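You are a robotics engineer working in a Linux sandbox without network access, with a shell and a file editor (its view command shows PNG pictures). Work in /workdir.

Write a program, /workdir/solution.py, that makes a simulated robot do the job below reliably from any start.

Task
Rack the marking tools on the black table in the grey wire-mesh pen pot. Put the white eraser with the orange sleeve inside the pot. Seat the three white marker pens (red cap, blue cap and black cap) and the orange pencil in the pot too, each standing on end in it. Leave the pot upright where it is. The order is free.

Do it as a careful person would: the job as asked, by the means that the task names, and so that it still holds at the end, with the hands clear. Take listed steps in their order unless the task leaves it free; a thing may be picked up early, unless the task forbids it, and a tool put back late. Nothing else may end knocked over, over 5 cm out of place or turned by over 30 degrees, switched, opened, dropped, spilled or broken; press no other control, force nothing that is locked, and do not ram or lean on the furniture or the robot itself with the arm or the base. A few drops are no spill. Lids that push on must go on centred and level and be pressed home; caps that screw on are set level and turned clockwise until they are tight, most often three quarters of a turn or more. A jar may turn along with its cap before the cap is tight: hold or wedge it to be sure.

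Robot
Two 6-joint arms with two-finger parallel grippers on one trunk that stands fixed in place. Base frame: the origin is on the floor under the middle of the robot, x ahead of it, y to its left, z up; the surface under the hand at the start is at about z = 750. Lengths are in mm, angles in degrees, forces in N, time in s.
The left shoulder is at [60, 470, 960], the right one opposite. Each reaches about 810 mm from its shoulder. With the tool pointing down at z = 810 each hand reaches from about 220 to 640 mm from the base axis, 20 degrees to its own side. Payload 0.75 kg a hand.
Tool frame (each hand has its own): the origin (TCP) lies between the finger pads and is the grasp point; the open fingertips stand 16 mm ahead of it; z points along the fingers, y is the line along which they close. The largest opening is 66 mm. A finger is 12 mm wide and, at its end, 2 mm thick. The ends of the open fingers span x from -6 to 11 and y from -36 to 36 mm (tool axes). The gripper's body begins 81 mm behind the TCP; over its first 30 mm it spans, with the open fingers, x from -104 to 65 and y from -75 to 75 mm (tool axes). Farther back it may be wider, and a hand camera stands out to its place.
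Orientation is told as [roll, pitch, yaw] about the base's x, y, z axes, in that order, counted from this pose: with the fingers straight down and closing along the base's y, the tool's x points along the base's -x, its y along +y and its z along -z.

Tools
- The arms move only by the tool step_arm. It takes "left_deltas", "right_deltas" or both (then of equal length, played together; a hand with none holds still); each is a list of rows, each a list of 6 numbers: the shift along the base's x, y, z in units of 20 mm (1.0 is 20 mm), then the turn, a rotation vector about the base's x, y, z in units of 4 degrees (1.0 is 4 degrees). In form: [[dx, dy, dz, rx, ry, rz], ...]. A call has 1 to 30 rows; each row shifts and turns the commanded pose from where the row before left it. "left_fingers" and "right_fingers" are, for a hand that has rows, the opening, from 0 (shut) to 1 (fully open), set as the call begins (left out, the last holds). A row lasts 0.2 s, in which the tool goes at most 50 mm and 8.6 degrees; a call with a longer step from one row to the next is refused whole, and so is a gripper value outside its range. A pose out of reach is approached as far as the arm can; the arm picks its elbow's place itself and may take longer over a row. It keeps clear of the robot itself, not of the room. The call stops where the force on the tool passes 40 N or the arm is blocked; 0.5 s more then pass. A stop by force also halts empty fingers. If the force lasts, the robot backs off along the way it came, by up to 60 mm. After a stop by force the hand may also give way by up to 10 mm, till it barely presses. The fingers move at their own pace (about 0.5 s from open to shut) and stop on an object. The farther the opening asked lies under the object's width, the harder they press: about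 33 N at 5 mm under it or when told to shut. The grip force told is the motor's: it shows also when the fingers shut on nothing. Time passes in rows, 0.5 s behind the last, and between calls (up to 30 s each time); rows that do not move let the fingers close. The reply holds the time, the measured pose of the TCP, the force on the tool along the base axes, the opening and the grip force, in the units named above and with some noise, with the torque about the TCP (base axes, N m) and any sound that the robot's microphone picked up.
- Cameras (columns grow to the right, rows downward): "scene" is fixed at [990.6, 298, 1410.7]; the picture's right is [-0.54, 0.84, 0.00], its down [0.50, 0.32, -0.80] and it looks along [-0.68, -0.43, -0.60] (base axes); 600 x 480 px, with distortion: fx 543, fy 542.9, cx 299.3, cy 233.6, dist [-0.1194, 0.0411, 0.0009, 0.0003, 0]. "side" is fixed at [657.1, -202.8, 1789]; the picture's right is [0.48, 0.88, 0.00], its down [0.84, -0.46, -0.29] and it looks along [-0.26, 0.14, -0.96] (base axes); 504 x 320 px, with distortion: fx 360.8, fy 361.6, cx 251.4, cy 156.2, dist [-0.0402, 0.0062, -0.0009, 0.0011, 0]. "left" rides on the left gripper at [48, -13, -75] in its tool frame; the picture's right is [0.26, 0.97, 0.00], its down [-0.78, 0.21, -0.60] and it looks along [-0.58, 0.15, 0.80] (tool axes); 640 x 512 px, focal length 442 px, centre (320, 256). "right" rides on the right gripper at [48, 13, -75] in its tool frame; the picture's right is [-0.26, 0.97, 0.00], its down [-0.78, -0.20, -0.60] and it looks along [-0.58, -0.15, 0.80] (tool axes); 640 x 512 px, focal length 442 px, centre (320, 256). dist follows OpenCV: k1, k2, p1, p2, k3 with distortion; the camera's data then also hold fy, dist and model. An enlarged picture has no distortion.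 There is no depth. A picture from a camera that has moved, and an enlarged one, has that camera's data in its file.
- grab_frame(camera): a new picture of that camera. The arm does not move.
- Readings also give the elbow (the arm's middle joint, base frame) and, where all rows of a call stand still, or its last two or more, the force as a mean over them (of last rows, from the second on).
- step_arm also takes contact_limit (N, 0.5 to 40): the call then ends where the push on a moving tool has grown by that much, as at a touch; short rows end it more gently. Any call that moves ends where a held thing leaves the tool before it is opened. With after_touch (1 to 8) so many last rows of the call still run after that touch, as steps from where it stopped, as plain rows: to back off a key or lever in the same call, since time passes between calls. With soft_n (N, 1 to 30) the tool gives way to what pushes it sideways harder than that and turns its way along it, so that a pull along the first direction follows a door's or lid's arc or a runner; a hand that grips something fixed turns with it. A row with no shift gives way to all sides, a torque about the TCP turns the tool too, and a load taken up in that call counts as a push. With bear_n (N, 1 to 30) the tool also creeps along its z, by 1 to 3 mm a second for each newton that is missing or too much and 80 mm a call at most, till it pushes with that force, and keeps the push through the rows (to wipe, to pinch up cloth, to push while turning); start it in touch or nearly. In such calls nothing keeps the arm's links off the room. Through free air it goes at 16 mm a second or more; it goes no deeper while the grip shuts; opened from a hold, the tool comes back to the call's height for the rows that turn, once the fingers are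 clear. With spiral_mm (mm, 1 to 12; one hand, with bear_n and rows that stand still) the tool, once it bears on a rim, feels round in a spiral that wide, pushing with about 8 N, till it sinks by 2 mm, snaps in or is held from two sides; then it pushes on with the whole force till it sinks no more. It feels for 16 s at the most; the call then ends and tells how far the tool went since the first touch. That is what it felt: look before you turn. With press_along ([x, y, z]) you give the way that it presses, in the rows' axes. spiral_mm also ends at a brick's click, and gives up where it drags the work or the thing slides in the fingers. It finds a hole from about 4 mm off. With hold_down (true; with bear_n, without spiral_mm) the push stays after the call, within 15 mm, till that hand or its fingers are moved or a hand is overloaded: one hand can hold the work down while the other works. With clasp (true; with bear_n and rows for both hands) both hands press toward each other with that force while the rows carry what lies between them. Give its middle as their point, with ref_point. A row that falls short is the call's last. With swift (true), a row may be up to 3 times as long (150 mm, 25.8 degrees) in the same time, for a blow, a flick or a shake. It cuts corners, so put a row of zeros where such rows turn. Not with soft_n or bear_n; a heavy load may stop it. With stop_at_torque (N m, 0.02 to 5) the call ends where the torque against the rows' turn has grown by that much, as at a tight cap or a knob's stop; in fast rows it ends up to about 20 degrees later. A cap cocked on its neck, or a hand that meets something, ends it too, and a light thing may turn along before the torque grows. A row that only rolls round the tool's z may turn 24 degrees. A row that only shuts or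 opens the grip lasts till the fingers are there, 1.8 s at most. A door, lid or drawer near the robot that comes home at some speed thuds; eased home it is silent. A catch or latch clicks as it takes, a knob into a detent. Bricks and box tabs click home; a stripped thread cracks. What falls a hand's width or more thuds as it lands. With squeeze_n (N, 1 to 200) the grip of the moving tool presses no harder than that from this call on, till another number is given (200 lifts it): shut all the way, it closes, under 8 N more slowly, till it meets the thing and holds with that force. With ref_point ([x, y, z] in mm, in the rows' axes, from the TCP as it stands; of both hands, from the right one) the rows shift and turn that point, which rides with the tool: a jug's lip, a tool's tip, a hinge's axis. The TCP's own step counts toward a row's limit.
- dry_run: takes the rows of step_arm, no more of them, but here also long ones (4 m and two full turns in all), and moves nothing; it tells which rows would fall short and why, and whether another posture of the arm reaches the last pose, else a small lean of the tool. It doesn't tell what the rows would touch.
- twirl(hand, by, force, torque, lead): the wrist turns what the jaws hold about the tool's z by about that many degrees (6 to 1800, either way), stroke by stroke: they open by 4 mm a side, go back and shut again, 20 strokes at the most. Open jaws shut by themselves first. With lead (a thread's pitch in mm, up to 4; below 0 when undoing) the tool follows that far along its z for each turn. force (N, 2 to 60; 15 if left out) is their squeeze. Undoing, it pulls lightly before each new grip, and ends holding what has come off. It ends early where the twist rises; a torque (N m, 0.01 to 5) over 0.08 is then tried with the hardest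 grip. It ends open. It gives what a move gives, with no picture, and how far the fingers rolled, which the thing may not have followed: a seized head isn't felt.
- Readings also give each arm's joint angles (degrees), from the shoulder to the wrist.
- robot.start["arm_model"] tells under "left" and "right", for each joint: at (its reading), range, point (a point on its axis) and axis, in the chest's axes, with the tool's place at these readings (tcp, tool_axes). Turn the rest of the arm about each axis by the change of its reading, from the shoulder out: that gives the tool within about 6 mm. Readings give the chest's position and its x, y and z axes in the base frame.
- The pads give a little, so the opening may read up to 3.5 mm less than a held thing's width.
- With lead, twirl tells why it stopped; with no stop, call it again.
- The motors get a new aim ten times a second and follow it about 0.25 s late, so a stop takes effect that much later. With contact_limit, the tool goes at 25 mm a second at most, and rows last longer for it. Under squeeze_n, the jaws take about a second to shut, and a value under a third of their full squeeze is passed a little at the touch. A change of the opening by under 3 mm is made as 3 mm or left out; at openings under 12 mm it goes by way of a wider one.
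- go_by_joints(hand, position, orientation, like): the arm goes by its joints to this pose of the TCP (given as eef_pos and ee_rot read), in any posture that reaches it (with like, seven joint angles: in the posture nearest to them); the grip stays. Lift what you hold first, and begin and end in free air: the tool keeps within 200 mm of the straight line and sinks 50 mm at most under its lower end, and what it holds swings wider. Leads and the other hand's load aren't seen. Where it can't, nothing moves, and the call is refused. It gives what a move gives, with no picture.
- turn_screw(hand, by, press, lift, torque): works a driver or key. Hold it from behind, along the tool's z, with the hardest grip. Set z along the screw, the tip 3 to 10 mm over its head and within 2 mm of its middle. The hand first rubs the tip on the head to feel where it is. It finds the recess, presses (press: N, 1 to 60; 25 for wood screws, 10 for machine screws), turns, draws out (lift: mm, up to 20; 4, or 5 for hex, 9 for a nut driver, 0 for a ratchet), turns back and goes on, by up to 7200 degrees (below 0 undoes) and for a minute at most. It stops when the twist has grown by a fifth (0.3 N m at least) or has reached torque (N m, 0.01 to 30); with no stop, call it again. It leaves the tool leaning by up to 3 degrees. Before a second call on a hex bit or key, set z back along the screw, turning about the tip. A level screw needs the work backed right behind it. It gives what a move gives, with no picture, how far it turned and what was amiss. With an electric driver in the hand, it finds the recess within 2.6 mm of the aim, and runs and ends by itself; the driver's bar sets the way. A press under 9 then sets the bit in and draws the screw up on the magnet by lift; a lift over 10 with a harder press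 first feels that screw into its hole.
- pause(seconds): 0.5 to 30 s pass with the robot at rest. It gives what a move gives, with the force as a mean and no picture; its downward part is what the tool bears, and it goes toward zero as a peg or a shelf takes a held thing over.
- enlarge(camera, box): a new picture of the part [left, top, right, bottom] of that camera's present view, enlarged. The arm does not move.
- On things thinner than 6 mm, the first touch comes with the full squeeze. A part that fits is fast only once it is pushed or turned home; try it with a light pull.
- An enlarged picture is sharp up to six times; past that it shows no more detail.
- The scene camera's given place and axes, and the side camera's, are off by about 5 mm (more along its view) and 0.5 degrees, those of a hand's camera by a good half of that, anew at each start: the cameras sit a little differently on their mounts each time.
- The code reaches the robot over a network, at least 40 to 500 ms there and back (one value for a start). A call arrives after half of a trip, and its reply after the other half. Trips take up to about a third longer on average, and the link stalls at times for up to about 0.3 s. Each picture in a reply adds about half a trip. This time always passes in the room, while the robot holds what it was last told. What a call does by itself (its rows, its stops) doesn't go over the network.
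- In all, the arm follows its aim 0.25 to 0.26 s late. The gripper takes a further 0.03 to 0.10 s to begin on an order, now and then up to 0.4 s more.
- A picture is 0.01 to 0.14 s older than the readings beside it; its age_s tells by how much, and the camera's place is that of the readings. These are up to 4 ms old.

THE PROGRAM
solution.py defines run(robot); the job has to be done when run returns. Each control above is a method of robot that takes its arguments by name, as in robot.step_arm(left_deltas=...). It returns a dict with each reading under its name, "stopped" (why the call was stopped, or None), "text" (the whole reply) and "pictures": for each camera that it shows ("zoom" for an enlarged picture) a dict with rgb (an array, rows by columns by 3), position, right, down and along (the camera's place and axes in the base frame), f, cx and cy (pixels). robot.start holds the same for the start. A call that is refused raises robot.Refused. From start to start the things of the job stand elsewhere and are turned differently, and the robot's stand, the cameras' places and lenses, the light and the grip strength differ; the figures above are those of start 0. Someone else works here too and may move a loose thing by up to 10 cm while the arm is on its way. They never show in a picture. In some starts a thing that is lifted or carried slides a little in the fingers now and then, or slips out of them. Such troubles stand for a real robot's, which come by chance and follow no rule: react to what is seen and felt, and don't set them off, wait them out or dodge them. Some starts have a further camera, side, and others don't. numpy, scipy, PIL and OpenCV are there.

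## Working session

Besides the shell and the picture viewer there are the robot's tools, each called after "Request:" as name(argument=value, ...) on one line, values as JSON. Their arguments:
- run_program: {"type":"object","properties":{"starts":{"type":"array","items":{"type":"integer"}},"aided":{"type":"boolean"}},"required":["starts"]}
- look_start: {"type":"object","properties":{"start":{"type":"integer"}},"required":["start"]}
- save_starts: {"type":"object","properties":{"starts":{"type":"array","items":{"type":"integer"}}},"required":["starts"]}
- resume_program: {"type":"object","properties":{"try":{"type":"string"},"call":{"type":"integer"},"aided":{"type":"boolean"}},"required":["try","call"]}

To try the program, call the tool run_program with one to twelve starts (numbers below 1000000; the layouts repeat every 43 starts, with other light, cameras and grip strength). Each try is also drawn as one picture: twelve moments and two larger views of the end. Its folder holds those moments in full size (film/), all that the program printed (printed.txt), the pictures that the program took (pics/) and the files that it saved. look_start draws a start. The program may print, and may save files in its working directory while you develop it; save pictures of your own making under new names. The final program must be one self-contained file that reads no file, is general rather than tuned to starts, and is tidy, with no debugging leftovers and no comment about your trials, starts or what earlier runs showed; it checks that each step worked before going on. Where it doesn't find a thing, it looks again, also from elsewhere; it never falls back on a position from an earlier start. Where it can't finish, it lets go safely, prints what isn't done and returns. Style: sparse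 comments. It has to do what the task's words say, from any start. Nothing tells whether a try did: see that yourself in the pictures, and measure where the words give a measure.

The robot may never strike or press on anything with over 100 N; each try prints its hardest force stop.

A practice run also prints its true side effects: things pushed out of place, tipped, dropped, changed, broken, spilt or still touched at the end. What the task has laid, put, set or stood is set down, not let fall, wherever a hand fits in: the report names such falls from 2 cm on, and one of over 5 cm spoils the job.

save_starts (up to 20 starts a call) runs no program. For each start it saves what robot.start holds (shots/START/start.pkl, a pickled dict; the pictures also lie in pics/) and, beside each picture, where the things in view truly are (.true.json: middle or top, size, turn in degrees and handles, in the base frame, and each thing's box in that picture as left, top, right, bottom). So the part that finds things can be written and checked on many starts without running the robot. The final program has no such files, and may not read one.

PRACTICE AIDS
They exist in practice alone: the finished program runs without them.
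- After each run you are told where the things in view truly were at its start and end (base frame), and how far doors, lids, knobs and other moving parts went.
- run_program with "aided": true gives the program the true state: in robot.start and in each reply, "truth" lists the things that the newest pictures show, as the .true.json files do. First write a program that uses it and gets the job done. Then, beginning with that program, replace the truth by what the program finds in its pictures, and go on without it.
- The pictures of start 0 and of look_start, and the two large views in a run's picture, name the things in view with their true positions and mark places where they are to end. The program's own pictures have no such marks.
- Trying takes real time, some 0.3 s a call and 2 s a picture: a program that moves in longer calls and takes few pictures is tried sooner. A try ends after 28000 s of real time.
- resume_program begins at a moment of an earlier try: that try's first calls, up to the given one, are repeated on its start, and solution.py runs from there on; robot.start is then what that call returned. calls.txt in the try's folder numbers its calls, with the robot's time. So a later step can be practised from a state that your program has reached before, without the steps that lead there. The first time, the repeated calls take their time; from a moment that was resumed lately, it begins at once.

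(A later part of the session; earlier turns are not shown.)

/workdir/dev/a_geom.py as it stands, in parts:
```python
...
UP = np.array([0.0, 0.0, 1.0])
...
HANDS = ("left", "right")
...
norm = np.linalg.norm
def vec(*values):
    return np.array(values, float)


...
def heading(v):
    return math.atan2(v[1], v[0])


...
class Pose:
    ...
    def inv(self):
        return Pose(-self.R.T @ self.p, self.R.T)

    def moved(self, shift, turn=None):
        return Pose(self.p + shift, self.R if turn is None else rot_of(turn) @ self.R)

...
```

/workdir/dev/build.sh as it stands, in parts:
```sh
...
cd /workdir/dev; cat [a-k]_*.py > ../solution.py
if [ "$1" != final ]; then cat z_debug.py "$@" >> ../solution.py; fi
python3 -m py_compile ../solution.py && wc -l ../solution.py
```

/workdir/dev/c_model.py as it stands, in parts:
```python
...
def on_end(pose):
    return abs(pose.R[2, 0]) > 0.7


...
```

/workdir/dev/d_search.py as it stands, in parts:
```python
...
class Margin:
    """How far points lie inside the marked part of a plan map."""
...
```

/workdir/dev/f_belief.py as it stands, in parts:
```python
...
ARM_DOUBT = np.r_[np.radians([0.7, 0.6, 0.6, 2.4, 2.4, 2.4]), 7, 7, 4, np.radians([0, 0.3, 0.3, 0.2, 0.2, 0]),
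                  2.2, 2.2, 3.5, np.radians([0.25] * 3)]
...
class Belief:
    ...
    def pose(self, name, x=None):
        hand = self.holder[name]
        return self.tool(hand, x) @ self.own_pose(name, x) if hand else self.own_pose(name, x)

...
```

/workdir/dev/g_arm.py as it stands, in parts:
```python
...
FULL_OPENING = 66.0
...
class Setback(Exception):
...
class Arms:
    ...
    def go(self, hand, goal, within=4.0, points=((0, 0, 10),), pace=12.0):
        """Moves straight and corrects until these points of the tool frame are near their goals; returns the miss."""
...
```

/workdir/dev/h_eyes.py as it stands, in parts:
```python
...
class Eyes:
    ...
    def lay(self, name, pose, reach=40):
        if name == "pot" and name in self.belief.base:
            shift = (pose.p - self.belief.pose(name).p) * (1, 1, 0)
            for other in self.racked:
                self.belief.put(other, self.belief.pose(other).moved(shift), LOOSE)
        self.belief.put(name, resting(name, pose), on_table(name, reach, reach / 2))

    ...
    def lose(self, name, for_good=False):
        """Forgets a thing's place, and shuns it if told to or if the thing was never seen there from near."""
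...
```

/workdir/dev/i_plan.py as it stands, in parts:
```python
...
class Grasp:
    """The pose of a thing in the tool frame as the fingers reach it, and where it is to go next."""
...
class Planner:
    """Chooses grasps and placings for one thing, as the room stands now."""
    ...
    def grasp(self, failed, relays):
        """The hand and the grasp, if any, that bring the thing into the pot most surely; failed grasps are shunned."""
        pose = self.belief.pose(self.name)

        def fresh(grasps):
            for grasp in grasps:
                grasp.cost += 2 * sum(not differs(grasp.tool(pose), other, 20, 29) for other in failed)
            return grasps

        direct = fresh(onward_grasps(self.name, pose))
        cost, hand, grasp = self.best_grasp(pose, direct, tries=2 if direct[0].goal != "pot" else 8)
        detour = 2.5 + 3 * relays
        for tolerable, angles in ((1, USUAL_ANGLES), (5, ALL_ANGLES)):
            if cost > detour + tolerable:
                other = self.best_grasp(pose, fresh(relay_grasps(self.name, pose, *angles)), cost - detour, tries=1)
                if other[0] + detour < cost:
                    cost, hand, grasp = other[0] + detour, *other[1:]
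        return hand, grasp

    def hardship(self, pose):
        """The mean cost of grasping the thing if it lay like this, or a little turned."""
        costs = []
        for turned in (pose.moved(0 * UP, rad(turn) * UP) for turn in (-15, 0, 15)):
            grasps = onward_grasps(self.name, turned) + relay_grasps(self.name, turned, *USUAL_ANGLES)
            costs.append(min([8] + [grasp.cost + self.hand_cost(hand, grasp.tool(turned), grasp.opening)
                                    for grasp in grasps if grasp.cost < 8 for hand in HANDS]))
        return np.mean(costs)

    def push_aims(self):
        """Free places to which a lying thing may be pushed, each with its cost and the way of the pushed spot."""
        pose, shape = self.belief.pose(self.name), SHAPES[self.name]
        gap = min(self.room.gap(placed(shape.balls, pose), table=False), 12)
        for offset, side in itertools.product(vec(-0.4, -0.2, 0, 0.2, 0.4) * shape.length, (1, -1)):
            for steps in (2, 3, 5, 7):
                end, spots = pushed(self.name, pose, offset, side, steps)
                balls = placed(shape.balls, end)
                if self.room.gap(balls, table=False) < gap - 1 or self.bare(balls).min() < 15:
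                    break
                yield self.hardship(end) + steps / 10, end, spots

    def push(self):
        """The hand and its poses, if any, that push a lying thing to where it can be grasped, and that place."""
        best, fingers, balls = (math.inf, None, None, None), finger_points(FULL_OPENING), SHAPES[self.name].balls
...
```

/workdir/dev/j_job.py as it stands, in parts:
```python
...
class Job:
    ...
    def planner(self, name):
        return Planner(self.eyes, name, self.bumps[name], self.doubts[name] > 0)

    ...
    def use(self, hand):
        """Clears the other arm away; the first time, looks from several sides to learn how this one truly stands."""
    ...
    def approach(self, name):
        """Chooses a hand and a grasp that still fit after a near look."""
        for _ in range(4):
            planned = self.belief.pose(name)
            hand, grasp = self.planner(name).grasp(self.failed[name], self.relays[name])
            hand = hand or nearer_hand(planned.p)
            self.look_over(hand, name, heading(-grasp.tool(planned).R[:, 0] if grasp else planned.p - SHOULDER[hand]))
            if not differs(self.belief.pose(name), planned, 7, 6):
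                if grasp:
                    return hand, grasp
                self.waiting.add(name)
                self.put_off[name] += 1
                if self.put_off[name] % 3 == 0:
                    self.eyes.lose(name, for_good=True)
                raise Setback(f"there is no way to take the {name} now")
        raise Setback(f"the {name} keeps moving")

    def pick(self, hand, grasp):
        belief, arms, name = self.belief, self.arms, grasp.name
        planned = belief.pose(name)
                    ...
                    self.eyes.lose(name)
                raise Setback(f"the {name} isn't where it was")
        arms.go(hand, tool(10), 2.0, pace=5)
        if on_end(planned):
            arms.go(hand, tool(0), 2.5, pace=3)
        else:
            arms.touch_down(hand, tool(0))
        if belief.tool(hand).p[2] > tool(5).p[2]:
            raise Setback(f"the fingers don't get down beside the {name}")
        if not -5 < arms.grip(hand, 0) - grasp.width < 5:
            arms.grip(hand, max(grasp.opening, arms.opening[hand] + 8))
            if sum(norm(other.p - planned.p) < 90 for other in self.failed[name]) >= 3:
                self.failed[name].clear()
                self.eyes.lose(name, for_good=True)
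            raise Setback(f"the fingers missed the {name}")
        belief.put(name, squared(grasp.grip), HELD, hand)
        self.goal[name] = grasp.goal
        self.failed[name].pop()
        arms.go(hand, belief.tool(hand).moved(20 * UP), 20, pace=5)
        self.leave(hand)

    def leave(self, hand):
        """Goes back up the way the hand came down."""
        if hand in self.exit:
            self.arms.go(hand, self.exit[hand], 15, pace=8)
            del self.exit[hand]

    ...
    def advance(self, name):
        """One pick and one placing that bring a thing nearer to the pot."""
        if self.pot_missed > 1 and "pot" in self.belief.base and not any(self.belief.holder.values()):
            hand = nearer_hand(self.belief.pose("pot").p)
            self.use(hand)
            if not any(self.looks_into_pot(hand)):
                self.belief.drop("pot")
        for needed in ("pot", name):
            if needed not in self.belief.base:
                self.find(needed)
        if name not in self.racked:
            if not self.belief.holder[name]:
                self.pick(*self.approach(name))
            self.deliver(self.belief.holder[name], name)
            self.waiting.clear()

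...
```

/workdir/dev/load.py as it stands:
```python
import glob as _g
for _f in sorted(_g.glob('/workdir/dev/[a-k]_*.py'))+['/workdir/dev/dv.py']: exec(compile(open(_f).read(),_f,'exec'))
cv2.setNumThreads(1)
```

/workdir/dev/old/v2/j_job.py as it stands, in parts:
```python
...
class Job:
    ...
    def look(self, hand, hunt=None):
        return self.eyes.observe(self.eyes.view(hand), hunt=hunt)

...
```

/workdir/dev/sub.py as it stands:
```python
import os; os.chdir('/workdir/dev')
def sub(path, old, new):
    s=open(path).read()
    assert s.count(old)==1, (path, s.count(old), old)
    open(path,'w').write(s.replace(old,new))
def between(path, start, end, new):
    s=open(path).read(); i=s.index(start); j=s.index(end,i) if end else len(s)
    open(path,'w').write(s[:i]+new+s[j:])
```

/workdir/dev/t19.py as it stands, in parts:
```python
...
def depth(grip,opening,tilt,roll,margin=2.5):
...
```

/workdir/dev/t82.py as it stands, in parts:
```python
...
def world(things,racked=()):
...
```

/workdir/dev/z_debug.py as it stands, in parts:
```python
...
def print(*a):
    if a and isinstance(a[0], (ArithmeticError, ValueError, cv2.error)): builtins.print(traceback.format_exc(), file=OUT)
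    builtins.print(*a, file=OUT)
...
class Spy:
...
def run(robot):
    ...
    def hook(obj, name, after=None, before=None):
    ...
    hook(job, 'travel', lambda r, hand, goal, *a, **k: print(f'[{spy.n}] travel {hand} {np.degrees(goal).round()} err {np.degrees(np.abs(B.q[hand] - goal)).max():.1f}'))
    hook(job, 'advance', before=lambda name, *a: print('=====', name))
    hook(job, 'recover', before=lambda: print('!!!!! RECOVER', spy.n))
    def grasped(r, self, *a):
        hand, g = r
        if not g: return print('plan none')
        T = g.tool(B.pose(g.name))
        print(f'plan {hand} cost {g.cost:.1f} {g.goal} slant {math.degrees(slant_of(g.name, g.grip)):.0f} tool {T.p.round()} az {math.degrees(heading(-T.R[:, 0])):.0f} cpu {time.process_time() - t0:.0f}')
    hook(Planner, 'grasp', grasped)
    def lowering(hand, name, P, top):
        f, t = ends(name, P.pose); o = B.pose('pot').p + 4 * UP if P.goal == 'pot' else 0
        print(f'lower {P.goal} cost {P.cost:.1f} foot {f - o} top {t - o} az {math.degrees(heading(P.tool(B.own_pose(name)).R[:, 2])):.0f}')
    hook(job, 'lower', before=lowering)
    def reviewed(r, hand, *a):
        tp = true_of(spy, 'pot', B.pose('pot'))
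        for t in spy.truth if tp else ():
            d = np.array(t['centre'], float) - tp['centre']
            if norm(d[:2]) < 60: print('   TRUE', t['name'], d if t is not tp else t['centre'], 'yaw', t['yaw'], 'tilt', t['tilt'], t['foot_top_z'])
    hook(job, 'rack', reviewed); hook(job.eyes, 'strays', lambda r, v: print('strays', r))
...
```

```bash
cd /workdir/dev && python3 - <<'EOF'
from sub import *
sub('j_job.py','''        """Chooses a hand and a grasp that still fit after a near look."""''','''        """Chooses a hand and a grasp, if there is one, that still fit after a near look."""''')
sub('j_job.py','''                if grasp:
                    return hand, grasp
                self.waiting.add(name)
                self.put_off[name] += 1
                if self.put_off[name] % 3 == 0:
                    self.eyes.lose(name, for_good=True)
                raise Setback(f"there is no way to take the {name} now")
        raise Setback(f"the {name} keeps moving")

    def pick(self, hand, grasp):
        belief, arms, name''','''                return hand, grasp
        raise Setback(f"the {name} keeps moving")

    def nudge(self, name):
        """Pushes a thing that can't be grasped where it lies."""
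        planned = self.belief.pose(name)
        hand, tools, end = self.planner(name).push()
        if not hand:
            self.waiting.add(name)
            self.put_off[name] += 1
            if self.put_off[name] % 3 == 0:
                self.eyes.lose(name, for_good=True)
            raise Setback(f"there is no way to take the {name} now")
        self.use(hand)
        self.descend(hand, Grasp(name, tools[0].inv() @ planned, 0, "lay", FULL_OPENING))
        shift = self.belief.tool(hand).p + 1.5 * UP - tools[0].p
        for tool in tools[1:]:
            self.arms.go(hand, tool.moved(shift), 3, pace=4)
        self.eyes.lay(name, end, 15)
        self.exit[hand] = tools[-1].moved(shift + 60 * UP)
        self.leave(hand)

    def descend(self, hand, grasp):
        """Brings the open fingers down beside a thing, and checks on the way that it's still there."""
        belief, arms, name''')
sub('j_job.py','''            raise Setback(f"the fingers don't get down beside the {name}")
        if not -5''','''            raise Setback(f"the fingers don't get down beside the {name}")

    def pick(self, hand, grasp):
        belief, arms, name = self.belief, self.arms, grasp.name
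        self.descend(hand, grasp)
        if not -5''')
sub('j_job.py','''norm(other.p - planned.p) < 90''','''norm(other.p - belief.pose(name).p) < 90''')
sub('j_job.py','''                self.pick(*self.approach(name))
''','''                hand, grasp = self.approach(name)
                if not grasp:
                    return self.nudge(name)
                self.pick(hand, grasp)
''')
sub('j_job.py','''        """One pick and one placing that bring a thing nearer to the pot."""''','''        """One pick and one placing, or a push, that bring a thing nearer to the pot."""''')
sub('i_plan.py','''        for offset, side in itertools.product(vec(-0.4, -0.2, 0, 0.2, 0.4) * shape.length, (1, -1)):
            for steps in (2, 3, 5, 7):''','''        for offset, side in itertools.product(vec(-0.4, -0.2, 0, 0.2, 0.4) * shape.length, (1, -1)):
            for steps in () if on_end(pose) else (2, 3, 5, 7):''')
sub('z_debug.py','''    hook(Planner, 'grasp', grasped)
''','''    hook(Planner, 'grasp', grasped)
    hook(Planner, 'push', lambda r, self: print('push', r[0], r[0] and ([t.p.round() for t in r[1]], r[1][0].R[:, 2], r[2].p, math.degrees(heading(r[2].R[:, 0])), getattr(self, 'total', 0))))
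''')
EOF
./build.sh; cat build.sh
```

```text
2540 ../solution.py
#!/bin/bash
cd /workdir/dev; cat [a-k]_*.py > ../solution.py
if [ "$1" != final ]; then cat z_debug.py "$@" >> ../solution.py; fi
python3 -m py_compile ../solution.py && wc -l ../solution.py
```

Request:
run_program(starts=[34,77,120,163])

```text
start 34: the program ran to its end; ended at 802 s after 363 calls; force stops 0; side effects: none; picture: runs/040_start34/film.png
truly, at the start (base frame, mm): eraser middle [580.0, 76.0, 756.0], turned 99.0 degrees; pen pot middle [495.0, 148.0, 799.0], turned 170.0 degrees; marker pen middle [489.0, 313.0, 759.0], turned -102.0 degrees; marker pen middle [269.0, 292.0, 759.0], turned 55.0 degrees; marker pen middle [411.0, -161.0, 759.0], turned 17.0 degrees; orange pencil middle [314.0, -15.0, 753.0], turned 87.0 degrees; white tailor's chalk middle [300.0, -109.0, 753.0], turned -90.0 degrees
truly, at the end (base frame, mm): eraser middle [504.0, 129.0, 785.0], turned 24.0 degrees; pen pot middle [498.0, 145.0, 799.0], turned 172.0 degrees; marker pen middle [519.0, 148.0, 821.0], turned -109.0 degrees; marker pen middle [498.0, 162.0, 821.0], turned -56.0 degrees; marker pen middle [477.0, 134.0, 821.0], turned 26.0 degrees; orange pencil middle [473.0, 155.0, 818.0], turned 146.0 degrees
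cpu 151 calls 363 pictures 125 attempts {'eraser': 5, 'pencil': 1, 're

start 77: the program ran to its end; ended at 708 s after 387 calls; force stops 1, the hardest at 40 N; side effects: none; picture: runs/040_start77/film.png
truly, at the start (base frame, mm): eraser middle [580.0, 76.0, 756.0], turned 99.0 degrees; pen pot middle [495.0, 148.0, 799.0], turned 170.0 degrees; marker pen middle [489.0, 313.0, 759.0], turned -102.0 degrees; marker pen middle [269.0, 292.0, 759.0], turned 55.0 degrees; marker pen middle [411.0, -161.0, 759.0], turned 17.0 degrees; orange pencil middle [314.0, -15.0, 753.0], turned 87.0 degrees; white tailor's chalk middle [300.0, -109.0, 753.0], turned -90.0 degrees
truly, at the end (base frame, mm): eraser middle [503.0, 137.0, 785.0], turned 24.0 degrees; pen pot middle [496.0, 147.0, 799.0], turned 172.0 degrees; marker pen middle [513.0, 159.0, 821.0], turned -109.0 degrees; marker pen middle [485.0, 128.0, 821.0], turned -56.0 degrees; marker pen middle [478.0, 151.0, 821.0], turned -85.0 degrees; orange pencil middle [491.0, 172.0, 817.0], turned 92.0 degrees
[63] TEXT ['right hand out of reach, approached as far as the arm can: | cpu 151 calls 387 pictures 132 attempts {'eraser': 4, 'pencil': 1, 're

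start 120: the program ran to its end; ended at 714 s after 383 calls; force stops 0; side effects: none; picture: runs/040_start120/film.png
truly, at the start (base frame, mm): eraser middle [580.0, 76.0, 756.0], turned 99.0 degrees; pen pot middle [495.0, 148.0, 799.0], turned 170.0 degrees; marker pen middle [489.0, 313.0, 759.0], turned -102.0 degrees; marker pen middle [269.0, 292.0, 759.0], turned 55.0 degrees; marker pen middle [411.0, -161.0, 759.0], turned 17.0 degrees; orange pencil middle [314.0, -15.0, 753.0], turned 87.0 degrees; white tailor's chalk middle [300.0, -109.0, 753.0], turned -90.0 degrees
truly, at the end (base frame, mm): eraser middle [506.0, 151.0, 785.0], turned -158.0 degrees; pen pot middle [495.0, 148.0, 799.0], turned 170.0 degrees; marker pen middle [504.0, 127.0, 821.0], turned -107.0 degrees; marker pen middle [479.0, 135.0, 821.0], turned -11.0 degrees; marker pen middle [484.0, 162.0, 821.0], turned -122.0 degrees; orange pencil middle [511.0, 171.0, 818.0], turned 15.0 degrees
cpu 146 calls 383 pictures 131 attempts {'eraser': 5, 'pencil': 1, 're

start 163: the program ran to its end; ended at 746 s after 362 calls; force stops 0; side effects: none; picture: runs/040_start163/film.png
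truly, at the start (base frame, mm): eraser middle [580.0, 76.0, 756.0], turned 99.0 degrees; pen pot middle [495.0, 148.0, 799.0], turned 170.0 degrees; marker pen middle [489.0, 313.0, 759.0], turned -102.0 degrees; marker pen middle [269.0, 292.0, 759.0], turned 55.0 degrees; marker pen middle [411.0, -161.0, 759.0], turned 17.0 degrees; orange pencil middle [314.0, -15.0, 753.0], turned 87.0 degrees; white tailor's chalk middle [300.0, -109.0, 753.0], turned -90.0 degrees
truly, at the end (base frame, mm): eraser middle [510.0, 143.0, 785.0], turned 12.0 degrees; pen pot middle [497.0, 147.0, 799.0], turned 172.0 degrees; marker pen middle [511.0, 164.0, 821.0], turned -10.0 degrees; marker pen middle [492.0, 124.0, 821.0], turned 3.0 degrees; marker pen middle [485.0, 163.0, 821.0], turned -8.0 degrees; orange pencil middle [473.0, 135.0, 818.0], turned -151.0 degrees
cpu 125 calls 362 pictures 120 attempts {'eraser': 4, 'pencil': 1, 're
```

```bash
cd /workdir/runs; for r in 040_start34 040_start77 040_start120 040_start163; do echo "## $r"; awk '/===== red/{exit} {print}' $r/dbg.txt | grep -E "^(=====|plan|push|lay|lower|the |there|some|!!!)|touch|grip|TEXT|STOP" | cut -c1-230; done
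```

```text
## 040_start34
lay pencil [313.8 -12.4 753.6]
lay blue marker [269.2 294.5 759. ]
lay red marker [492.6 311.7 759. ]
lay pot [498.4 146.2 750. ]
lay eraser [580.1  82.1 756. ]
lay black marker [ 405.9 -151.8  759. ]
===== eraser
plan none
push left ([array([636.,  57., 785.]), array([616.,  50., 785.]), array([606.,  49., 785.]), array([596.,  49., 785.])], array([ 0.6, -0.2, -0.8]), array([550.8,  73. , 756.1]), 71.45409709948159, (5.013688008739571, 1.90864605455
[35] touch 0.7 Fz 9.5
lay eraser [550.8  73.  756.1]
===== eraser
plan right cost 0.2 stand slant 42 tool [542.  46. 767.] az 71 cpu 56
plan none
push left ([array([568.,  22., 772.]), array([548.,  17., 772.]), array([538.,  16., 772.])], array([ 0.3, -0.4, -0.9]), array([547.8,  73.8, 756.1]), 73.56593608163172, (3.8343057918906, 2.5205384973211666, 0.32864059771656123))
[76] touch 2.0 Fz 9.1
lay eraser [547.8  73.8 756.1]
===== eraser
plan right cost 1.4 lay slant 43 tool [539.  49. 769.] az 82 cpu 87
plan right cost 1.3 lay slant 43 tool [544.  48. 767.] az 61 cpu 89
[98] touch 2.2 Fz 8.3
[99] grip 0 -> 20.8 tool [549.7  47.5 769. ] lowest 752.2
lower lay cost 1.4 foot [480.   22.4 756. ] top [540.   37.6 756. ] az 15
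[115] grip 28 -> 28.0 tool [482.3  24.8 768.4] lowest 751.8
lay eraser [508.9  31.3 754.8]
===== eraser
plan right cost 0.0 stand slant 48 tool [483.  25. 767.] az 14 cpu 94
[130] touch 2.1 Fz 8.6
[131] grip 0 -> 20.8 tool [484.7  25.9 769.3] lowest 752.1
lower stand cost 1.7 foot [480.  30. 750.] top [480.  30. 812.] az 15
[146] grip 27 -> 26.8 tool [466.2  27.  807.2] lowest 794.2
lay eraser [480.5  30.  782.1]
===== eraser
plan left cost 0.0 pot slant -16 tool [480.  32. 819.] az -75 cpu 99
[160] grip 0 -> 10.4 tool [477.8  32.9 817.7] lowest 800.1
lower pot cost 1.4 foot [  3.5 -13.    3.6] top [  3.5 -13.   65.6] az -76
[178] grip 17 -> 17.4 tool [500.  132.3 824.8] lowest 807.3
## 040_start77
lay blue marker [274.9 298.3 759. ]
lay red marker [497.5 317.8 759. ]
lay pencil [303.4 -11.7 753.6]
lay pot [486.2 150.8 750. ]
lay eraser [588.9  81.  756. ]
lay black marker [ 414.2 -156.1  759. ]
===== eraser
plan none
push left ([array([585.,  39., 772.]), array([566.,  33., 772.]), array([556.,  31., 772.])], array([ 0.3, -0.4, -0.9]), array([560.7,  76.1, 756.1]), 80.48317938686837, (6.503857682373245, 4.408618770731378, 0.2933408800398836))
[32] touch 3.0 Fz 4.8
lay eraser [560.7  76.1 756.1]
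===== eraser
plan right cost 1.3 lay slant 43 tool [557.  51. 767.] az 60 cpu 65
[63] TEXT ['right hand out of reach, approached as far as the arm can: row 2 (row 2: joint 2 at its end (1 is at the shoulder); short by 4.0 mm and 0.0 degrees)']
[65] touch 2.8 Fz 3.4
[66] grip 0 -> 20.9 tool [565.5  47.5 769.7] lowest 752.9
lower lay cost 1.4 foot [540.1  37.4 756. ] top [479.9  22.6 756. ] az 15
[88] grip 29 -> 28.8 tool [476.8  23.9 769.4] lowest 752.6
lay eraser [510.9  30.7 756.9]
===== eraser
plan right cost 0.0 stand slant 48 tool [485.  24. 767.] az 14 cpu 73
[104] touch 1.9 Fz 9.9
[105] STOP stopped in row 1 (right hand): the force on the tool passed its limit at 40 N (the readings are from after the stop); the commanded pose is now the measured one
[106] grip 0 -> 20.9 tool [487.2  24.8 769.3] lowest 752.1
lower stand cost 1.7 foot [480.  30. 750.] top [480.  30. 812.] az 15
[126] grip 27 -> 26.6 tool [468.1  27.  803.8] lowest 790.8
lay eraser [481.   29.3 780.3]
===== eraser
plan left cost 0.0 pot slant -16 tool [480.  31. 819.] az -75 cpu 80
[140] grip 0 -> 10.4 tool [479.9  30.3 818.3] lowest 800.7
lower pot cost 1.5 foot [  6.8 -11.7   0.3] top [  6.8 -11.7  62.3] az -59
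[158] grip 17 -> 16.2 tool [500.8 135.7 822.2] lowest 804.7
## 040_start120
lay pencil [305.1 -13.2 753.6]
lay red marker [485.5 314.6 759. ]
lay blue marker [260.4 297.5 759. ]
lay pot [490.3 147.5 750. ]
lay eraser [588.5  79.2 756. ]
lay black marker [ 402.1 -160.1  759. ]
===== eraser
plan none
push left ([array([565.,  26., 786.]), array([585.,  26., 786.]), array([595.,  28., 786.]), array([605.,  32., 786.])], array([ 0.7, -0.1, -0.7]), array([588. ,  75.9, 756.1]), 134.13337773461527, (8.278034041745029, 6.6490702115
[33] touch 0.7 Fz 8.3
lay eraser [588.   75.9 756.1]
===== eraser
plan none
push left ([array([609.,  62., 781.]), array([627.,  72., 781.]), array([635.,  78., 781.]), array([642.,  86., 781.]), array([647.,  94., 781.]), array([651., 104., 781.])], array([ 0.5, -0.3, -0.8]), array([614.5, 110.5, 756. ])
[50] touch 1.8 Fz 7.6
lay eraser [614.5 110.5 756. ]
===== eraser
plan left cost 0.6 lay slant -115 tool [615. 112. 770.] az 8 cpu 69
[71] touch 2.1 Fz 9.5
[72] grip 0 -> 20.7 tool [615.1 115.8 771.4] lowest 752.3
lower lay cost 1.7 foot [510.1  -7.6 756. ] top [449.9   7.6 756. ] az -15
[87] grip 28 -> 28.1 tool [477.    0.6 770.2] lowest 752.2
lay eraser [479.7  -0.4 756. ]
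===== eraser
plan left cost 0.0 stand slant 48 tool [454.   6. 767.] az -14 cpu 76
[102] touch 2.0 Fz 9.5
[103] grip 0 -> 20.7 tool [454.9   4.9 769.2] lowest 751.9
lower stand cost 1.7 foot [450.  -0. 750.] top [450.   0. 812.] az 16
[119] grip 27 -> 26.6 tool [437.   -4.2 807.6] lowest 794.5
lay eraser [450.3   0.8 780.9]
===== eraser
plan left cost 0.0 pot slant -16 tool [450.   3. 819.] az -75 cpu 83
[131] grip 0 -> 10.4 tool [447.4   2.6 817.8] lowest 800.2
lower pot cost 2.0 foot [12.4  5.5  3.5] top [12.4  5.5 65.5] az 27
[149] grip 18 -> 17.4 tool [503.4 148.6 823.6] lowest 805.9
## 040_start163
lay blue marker [277.7 313.2 759. ]
lay pencil [321.6   2.  753.6]
lay red marker [498.6 314.7 759. ]
lay pot [504.9 164.2 750. ]
lay eraser [589.4  77.4 756. ]
lay black marker [ 418.6 -145.3  759. ]
===== eraser
plan none
push left ([array([589.,  39., 772.]), array([570.,  32., 772.]), array([560.,  31., 772.])], array([ 0.3, -0.4, -0.9]), array([564.3,  75.8, 756.1]), 80.78673297619737, (6.900848790527345, 4.799295468040862, 0.2904782177052794))
[33] touch 1.7 Fz 8.7
lay eraser [564.3  75.8 756.1]
===== eraser
plan right cost 1.3 lay slant 41 tool [560.  50. 767.] az 61 cpu 57
[66] touch 2.3 Fz 5.2
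[67] grip 0 -> 20.8 tool [567.3  51.3 769.1] lowest 752.7
lower lay cost 1.7 foot [539.9  38.1 756. ] top [480.1  21.9 756. ] az 15
[83] grip 27 -> 27.1 tool [484.5  24.4 768.3] lowest 751.8
lay eraser [510.9  29.7 755.5]
===== eraser
plan right cost 0.0 stand slant 48 tool [485.  23. 767.] az 15 cpu 65
[99] touch 1.6 Fz 8.5
[100] grip 0 -> 20.8 tool [486.8  23.3 768.9] lowest 751.7
lower stand cost 1.7 foot [480.  30. 750.] top [480.  30. 812.] az 15
[117] grip 27 -> 27.1 tool [468.3  28.6 807.5] lowest 794.3
lay eraser [481.1  30.  781.6]
===== eraser
plan left cost 0.0 pot slant -16 tool [481.  32. 819.] az -75 cpu 71
[131] grip 0 -> 10.6 tool [478.3  30.6 814.9] lowest 797.3
lower pot cost 2.1 foot [14.1 -5.3  6.3] top [14.1 -5.3 68.3] az -17
[149] grip 18 -> 17.5 tool [510.7 145.4 825.5] lowest 807.8
```

View /workdir/runs/040_start34/film.png

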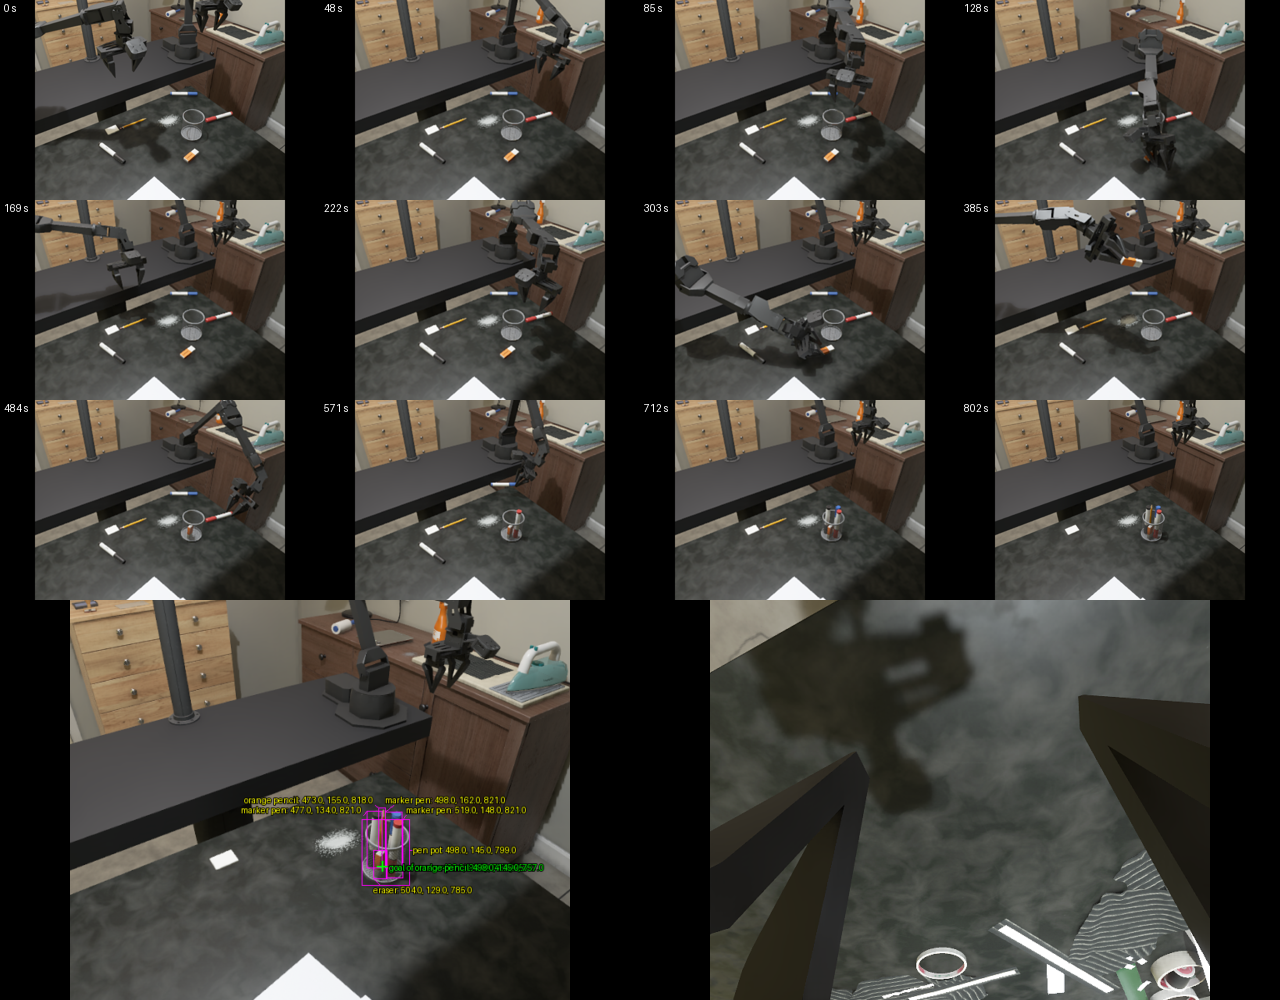

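```bash
cd /workdir/runs; for r in 040_start34 040_start77 040_start120 040_start163; do echo "## $r"; awk '/^push/{p=1} /lower lay/{exit} p{print}' $r/dbg.txt | grep -E "^push|^lay| go | left:.*era| right:.*era" | cut -c1-170 | sed -E 's/(pot|red|blu|bla|pen)@\[[^]]*\] m[0-9.]+;? ?//g' | head -24; done
```

```text
## 040_start34
push left ([array([636.,  57., 785.]), array([616.,  50., 785.]), array([606.,  49., 785.]), array([596.,  49., 785.])], array([ 0.6, -0.2, -0.8]), array([550.8,  73. , 7
[22] go [636.  57. 845.] miss 1.0 off [-0.9  0.2 -0.6] w 66.0 F [-5.1, 4.1, 2.4]
[25] go [637.  57. 803.] miss 2.1 off [-0.1  1.8 -1.7] w 66.0 F [-23.0, 20.9, 5.1]
[30] go [638.  57. 795.] miss 0.6 off [-0.1  0.5 -0.5] w 66.0 F [-24.9, 22.6, 4.7]
[36] go [620.  50. 787.] miss 1.2 off [ 1. -0.  1.] w 66.0 F [25.5, -23.4, -9.2]
[38] go [610.  49. 787.] miss 1.4 off [0.6 0.5 1.9] w 66.0 F [22.9, -20.7, -7.3]
[39] go [600.  49. 787.] miss 1.9 off [ 1.  -0.4  2.6] w 65.8 F [21.8, -19.5, -7.9]
lay eraser [550.8  73.  756.1]
[40] go [600.  49. 847.] miss 2.4 off [-1.2 -0.6 -3.2] w 66.0 F [0.4, 1.1, -8.3]
[44] t=154 right: era@[557.  74. 756.] m0.88; 
[46] t=160 right: era@[557.  75. 756.] m0.83; 
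[49] t=168 right: era@[557.  75. 756.] m0.91; 
[56] t=196 right: era@[558.  74. 756.] m0.85; 
[59] t=206 right: era@[558.  74. 756.] m0.83; 
[63] t=222 left: era@[558.  74. 756.] m0.54; 
push left ([array([568.,  22., 772.]), array([548.,  17., 772.]), array([538.,  16., 772.])], array([ 0.3, -0.4, -0.9]), array([547.8,  73.8, 756.1]), 73.56593608163172, 
[65] go [568.  22. 832.] miss 2.1 off [-1.4 -0.5 -2.4] w 66.0 F [-16.4, 12.2, 2.4]
[68] go [568.  23. 790.] miss 0.3 off [-0.   0.1  0.5] w 66.0 F [5.9, -5.3, 4.7]
[71] go [568.  23. 782.] miss 0.7 off [ 0.1 -0.6 -0.3] w 66.0 F [4.8, -6.3, 4.8]
[77] go [550.  14. 776.] miss 1.4 off [ 0.6  0.7 -1.6] w 66.0 F [24.5, -21.0, -8.6]
[78] go [540.  13. 776.] miss 0.9 off [ 0.5  0.2 -1.3] w 66.0 F [20.4, -16.8, -7.8]
lay eraser [547.8  73.8 756.1]
[79] go [540.  13. 836.] miss 2.0 off [-1.   0.1 -2.8] w 66.0 F [-1.4, 2.3, -9.0]
[84] t=288 right: era@[547.  74. 756.] m0.84; 
## 040_start77
push left ([array([585.,  39., 772.]), array([566.,  33., 772.]), array([556.,  31., 772.])], array([ 0.3, -0.4, -0.9]), array([560.7,  76.1, 756.1]), 80.48317938686837, 
[22] go [585.  39. 832.] miss 1.1 off [-0.9  0.2  0.8] w 65.9 F [-26.1, 20.6, 1.7]
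[25] go [587.  39. 790.] miss 1.7 off [-1.1  0.6 -1.7] w 65.9 F [-23.1, 18.8, 5.0]
[26] t=119 left: era@[578.  77. 756.] m0.62
[27] go [587.  38. 782.] miss 1.1 off [ 0.9 -0.4 -0.6] w 65.9 F [-23.5, 19.9, 4.4]
[33] go [569.  31. 777.] miss 0.6 off [-0.4 -0.4  0.4] w 65.9 F [25.9, -21.4, -8.3]
[34] go [558.  30. 777.] miss 1.6 off [-0.4 -1.4  1. ] w 65.9 F [25.2, -20.0, -8.2]
lay eraser [560.7  76.1 756.1]
[35] go [558.  30. 837.] miss 1.5 off [-0.9  0.7 -1.5] w 65.9 F [-2.8, 2.0, -8.5]
[39] t=144 right: era@[564.  77. 756.] m0.86; 
[41] t=150 right: era@[564.  78. 756.] m0.82; 
[44] t=158 right: era@[565.  77. 756.] m0.79; 
[51] t=184 right: era@[565.  77. 756.] m0.76; 
[54] t=193 right: era@[565.  77. 756.] m0.81; 
[56] go [562.  52. 827.] miss 0.5 off [-0.2  0.5  0. ] w 47.9 F [9.1, 8.9, 2.7]
[57] t=196 right: era@[565.  77. 756.] m0.77
[58] go [562.  52. 785.] miss 1.3 off [ 0.  -1.  -1.3] w 47.9 F [-19.9, -18.2, 7.7]
[59] t=198 right: era@[565.  77. 756.] m0.67
[60] go [562.  52. 777.] miss 0.4 off [-0.2 -0.3  0.3] w 47.9 F [-24.6, -19.9, 6.8]
[67] go [566.  47. 790.] miss 2.0 off [-1.6 -0.6  1.5] w 20.9 F [23.7, 20.2, -11.4]
[68] go [562.  52. 827.] miss 2.4 off [-1.9 -1.4  0.9] w 20.9 F [-2.1, -2.8, -9.0]
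[69] t=211 right: era@[575.  79. 815.] m0.73
[74] t=217 right: era@[511.  27. 809.] m0.68
## 040_start120
push left ([array([565.,  26., 786.]), array([585.,  26., 786.]), array([595.,  28., 786.]), array([605.,  32., 786.])], array([ 0.7, -0.1, -0.7]), array([588. ,  75.9, 7
[22] go [565.  26. 846.] miss 2.4 off [-1.2  1.2 -2.7] w 65.9 F [-6.0, 7.9, 4.2]
[25] go [567.  26. 804.] miss 1.8 off [ 1.5 -0.9  0.3] w 65.9 F [-3.1, 1.7, 3.8]
[28] go [567.  27. 796.] miss 0.7 off [0.4 0.6 0.1] w 65.9 F [2.8, -5.4, 4.6]
[34] go [588.  26. 788.] miss 0.9 off [-0.3 -0.2 -1.4] w 65.9 F [-17.9, 20.0, 6.8]
[35] go [598.  28. 788.] miss 0.9 off [-0.6  0.1 -1.2] w 65.9 F [-18.7, 20.9, 6.7]
[36] go [608.  32. 788.] miss 1.0 off [-0.5  0.3 -1.3] w 65.9 F [-19.2, 20.8, 7.4]
lay eraser [588.   75.9 756.1]
[37] go [608.  32. 848.] miss 0.4 off [-0.3 -0.  -0.3] w 65.9 F [-2.2, 2.8, -8.3]
[39] t=129 left: era@[593.  78. 756.] m0.75; 
push left ([array([609.,  62., 781.]), array([627.,  72., 781.]), array([635.,  78., 781.]), array([642.,  86., 781.]), array([647.,  94., 781.]), array([651., 104., 781.
[41] go [609.  62. 841.] miss 1.7 off [-0.5 -1.1  1.9] w 65.9 F [21.8, -17.0, -6.3]
[44] go [610.  62. 799.] miss 0.9 off [ 0.3 -0.5 -1.2] w 65.9 F [-10.9, 8.4, 5.3]
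[45] t=152 left: era@[594.  78. 756.] m0.86
[46] go [610.  62. 791.] miss 0.7 off [-0.1  0.4 -0.8] w 65.9 F [4.5, -4.4, 5.1]
[51] go [628.  71. 784.] miss 2.4 off [-1.7 -1.5 -1.3] w 65.9 F [-24.9, 18.0, 5.3]
[52] go [636.  78. 784.] miss 1.9 off [-0.5 -1.6 -1.3] w 65.9 F [-26.9, 18.2, 5.5]
[53] go [643.  86. 784.] miss 2.3 off [ 2.1 -0.3  0.9] w 65.9 F [0.6, -1.3, 3.5]
[54] go [649.  94. 784.] miss 0.2 off [0.1 0.2 0.2] w 65.9 F [27.1, -19.9, -8.4]
[55] go [653. 104. 784.] miss 1.1 off [ 0.6 -0.6  1.2] w 65.9 F [28.8, -18.7, -8.5]
lay eraser [614.5 110.5 756. ]
[56] go [653. 104. 844.] miss 1.1 off [0.9 0.2 1. ] w 65.9 F [7.8, -5.5, -6.9]
[58] t=174 left: era@[613. 113. 756.] m0.76; 
[60] go [614. 115. 830.] miss 1.0 off [ 0.6 -0.1  1.3] w 40.0 F [-19.7, 15.6, -1.3]
## 040_start163
push left ([array([589.,  39., 772.]), array([570.,  32., 772.]), array([560.,  31., 772.])], array([ 0.3, -0.4, -0.9]), array([564.3,  75.8, 756.1]), 80.78673297619737, 
[22] go [589.  39. 832.] miss 0.7 off [-0.5  0.1 -0.8] w 66.0 F [-23.9, 18.8, 1.7]
[25] go [589.  38. 790.] miss 0.7 off [-0.3  0.5 -0.7] w 66.0 F [-1.4, 1.8, 4.6]
[26] t=119 left: era@[581.  77. 756.] m0.71
[28] go [590.  38. 782.] miss 1.2 off [ 1.1 -0.3  0.4] w 66.0 F [2.8, -1.7, -6.5]
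[34] go [572.  32. 775.] miss 1.5 off [ 1.3 -0.2  1.2] w 66.0 F [26.3, -20.2, -8.4]
[35] go [562.  30. 775.] miss 1.2 off [ 0.7 -0.5  1.3] w 66.0 F [25.7, -20.3, -7.7]
lay eraser [564.3  75.8 756.1]
[36] go [562.  30. 835.] miss 1.2 off [-1.   0.2 -1. ] w 66.0 F [-2.1, 1.9, -8.1]
[40] t=150 right: era@[565.  77. 756.] m0.88; 
[42] t=156 right: era@[566.  77. 756.] m0.69; 
[45] t=164 right: era@[566.  77. 756.] m0.86; 
[52] t=193 right: era@[566.  77. 756.] m0.80; 
[55] t=202 right: era@[566.  77. 756.] m0.84; 
[57] go [563.  51. 827.] miss 0.5 off [ 0.3  0.2 -0.6] w 47.9 F [-22.1, -18.7, 5.2]
[58] t=206 right: era@[566.  77. 756.] m0.73
[59] go [563.  51. 785.] miss 1.4 off [ 0.8 -0.9 -1.1] w 47.9 F [-20.0, -16.6, 7.9]
[60] t=209 right: era@[566.  78. 756.] m0.69
[61] go [564.  52. 777.] miss 1.7 off [ 1.1 -1.2 -0.3] w 47.9 F [-21.9, -18.4, 7.6]
[68] go [567.  51. 789.] miss 1.5 off [-0.9  1.  -0.9] w 20.8 F [22.6, 18.4, -12.8]
[69] go [563.  51. 827.] miss 0.8 off [ 0.2 -0.6 -0.7] w 20.8 F [24.4, 18.6, -9.2]
[70] t=224 right: era@[574.  74. 814.] m0.69
[74] t=232 right: era@[511.  29. 814.] m0.61
```

```bash
cd /workdir/dev; cat > t90.py <<'EOF'
__name__='x'
exec(open('t82.py').read())
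L=pickle.load(open('layouts.pkl','rb')); rng=np.random.default_rng(int(sys.argv[1])); t0=time.time()
while time.time()-t0<440:
    E=world(L[34]); E.bare=Margin(np.ones(E.clear.depth.shape,bool)); B=E.belief
    for h in HANDS: B.x[B.slot[h]]=ARM_DOUBT*rng.normal(size=len(ARM_DOUBT))
    P=Planner(E,'eraser',[],False); t=time.time(); h,g=P.grasp([],0)
    if g: print('grasp',h,round(g.cost,1),flush=True); continue
    h,Ts,end=P.push()
    print('shift',B.x[B.slot['left']][6:9],h,h and (np.array(P.total),end.p[:2],round(math.degrees(heading(end.R[:,0])))),round(time.time()-t),flush=True)
EOF
(python3 t90.py 1 > /tmp/o1.txt 2>&1 &); timeout 570 python3 t90.py 0; sleep 20; cat /tmp/o1.txt
```

```text
shift [ 9.1  6.6 -2.8] left (array([7.7, 4.6, 1.4]), array([556.2,  76.1]), 71) 40
shift [12.6  9.2  1.4] left (array([8.3, 5.3, 1.4]), array([556.2,  76.1]), 71) 35
shift [-2.  11.  -1.7] left (array([8.5, 5.5, 0.8]), array([570.1,  75.4]), 76) 39
shift [ 2.5  9.3 -0.1] left (array([7.6, 5.4, 0.6]), array([570.1,  75.4]), 76) 40
shift [ 4.3 -1.1 -5.9] left (array([5.7, 2.7, 1.4]), array([556.2,  76.1]), 71) 32
shift [-0.1 -3.9 -3.5] left (array([7.5, 6.6, 0.2]), array([593.9,  81.2]), 134) 35
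shift [-5.8 16.4 -2.8] None None 43
shift [8.4 4.5 2.2] left (array([7.7, 4.8, 1.4]), array([556.2,  76.1]), 71) 39
shift [10.2  1.9 -1. ] left (array([6.4, 3.7, 1.4]), array([556.2,  76.1]), 71) 36
shift [-5.6 -3.4 -3.9] left (array([8.3, 3.5, 1.4]), array([556.2,  76.1]), 71) 36
shift [-8.  -1.1  4.3] left (array([7.3, 4.6, 0.6]), array([570.1,  75.4]), 76) 38
shift [ -2.1  -2.4 -10. ] left (array([8.3, 5. , 1.3]), array([565.2,  76.7]), 64) 36
shift [-3.8  4.1  1.5] left (array([7.4, 4.8, 0.6]), array([570.1,  75.4]), 76) 39
shift [4.2 6.2 1.3] left (array([4.7, 3. , 0.6]), array([570.1,  75.4]), 76) 27
shift [ 6.1  1.8 -0.4] left (array([5.7, 2.9, 1.4]), array([556.2,  76.1]), 71) 32
shift [-2.8  1.9 -0.7] left (array([10.6,  6.9,  1.3]), array([564.1,  74.8]), 81) 43
shift [-11.7   5.8  -2.3] left (array([10.4,  6.9,  0.8]), array([570.1,  75.4]), 76) 44
shift [-3.1 -1.4 -1.3] left (array([6.6, 4.8, 0.6]), array([570.1,  75.4]), 76) 35
shift [ 3.1 -1.6 -3.5] left (array([4.8, 1.7, 1.4]), array([556.2,  76.1]), 71) 25
shift [-4.1 -1.1 -1.9] None None 40
shift [-9.2 -3.5  0.8] left (array([7.5, 5.6, 0.6]), array([570.1,  75.4]), 76) 38
shift [-6.3 -1.3 -0.4] left (array([6.9, 4.7, 0.6]), array([570.1,  75.4]), 76) 34
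shift [ 7.  -4.3  1.1] left (array([3.6, 2.5, 0.4]), array([565.2,  76.7]), 64) 23
shift [-1.4  1.   1.7] left (array([7.9, 5.7, 0.3]), array([564.1,  74.8]), 81) 38
shift [-9.2 -4.3  6.7] None None 39
```

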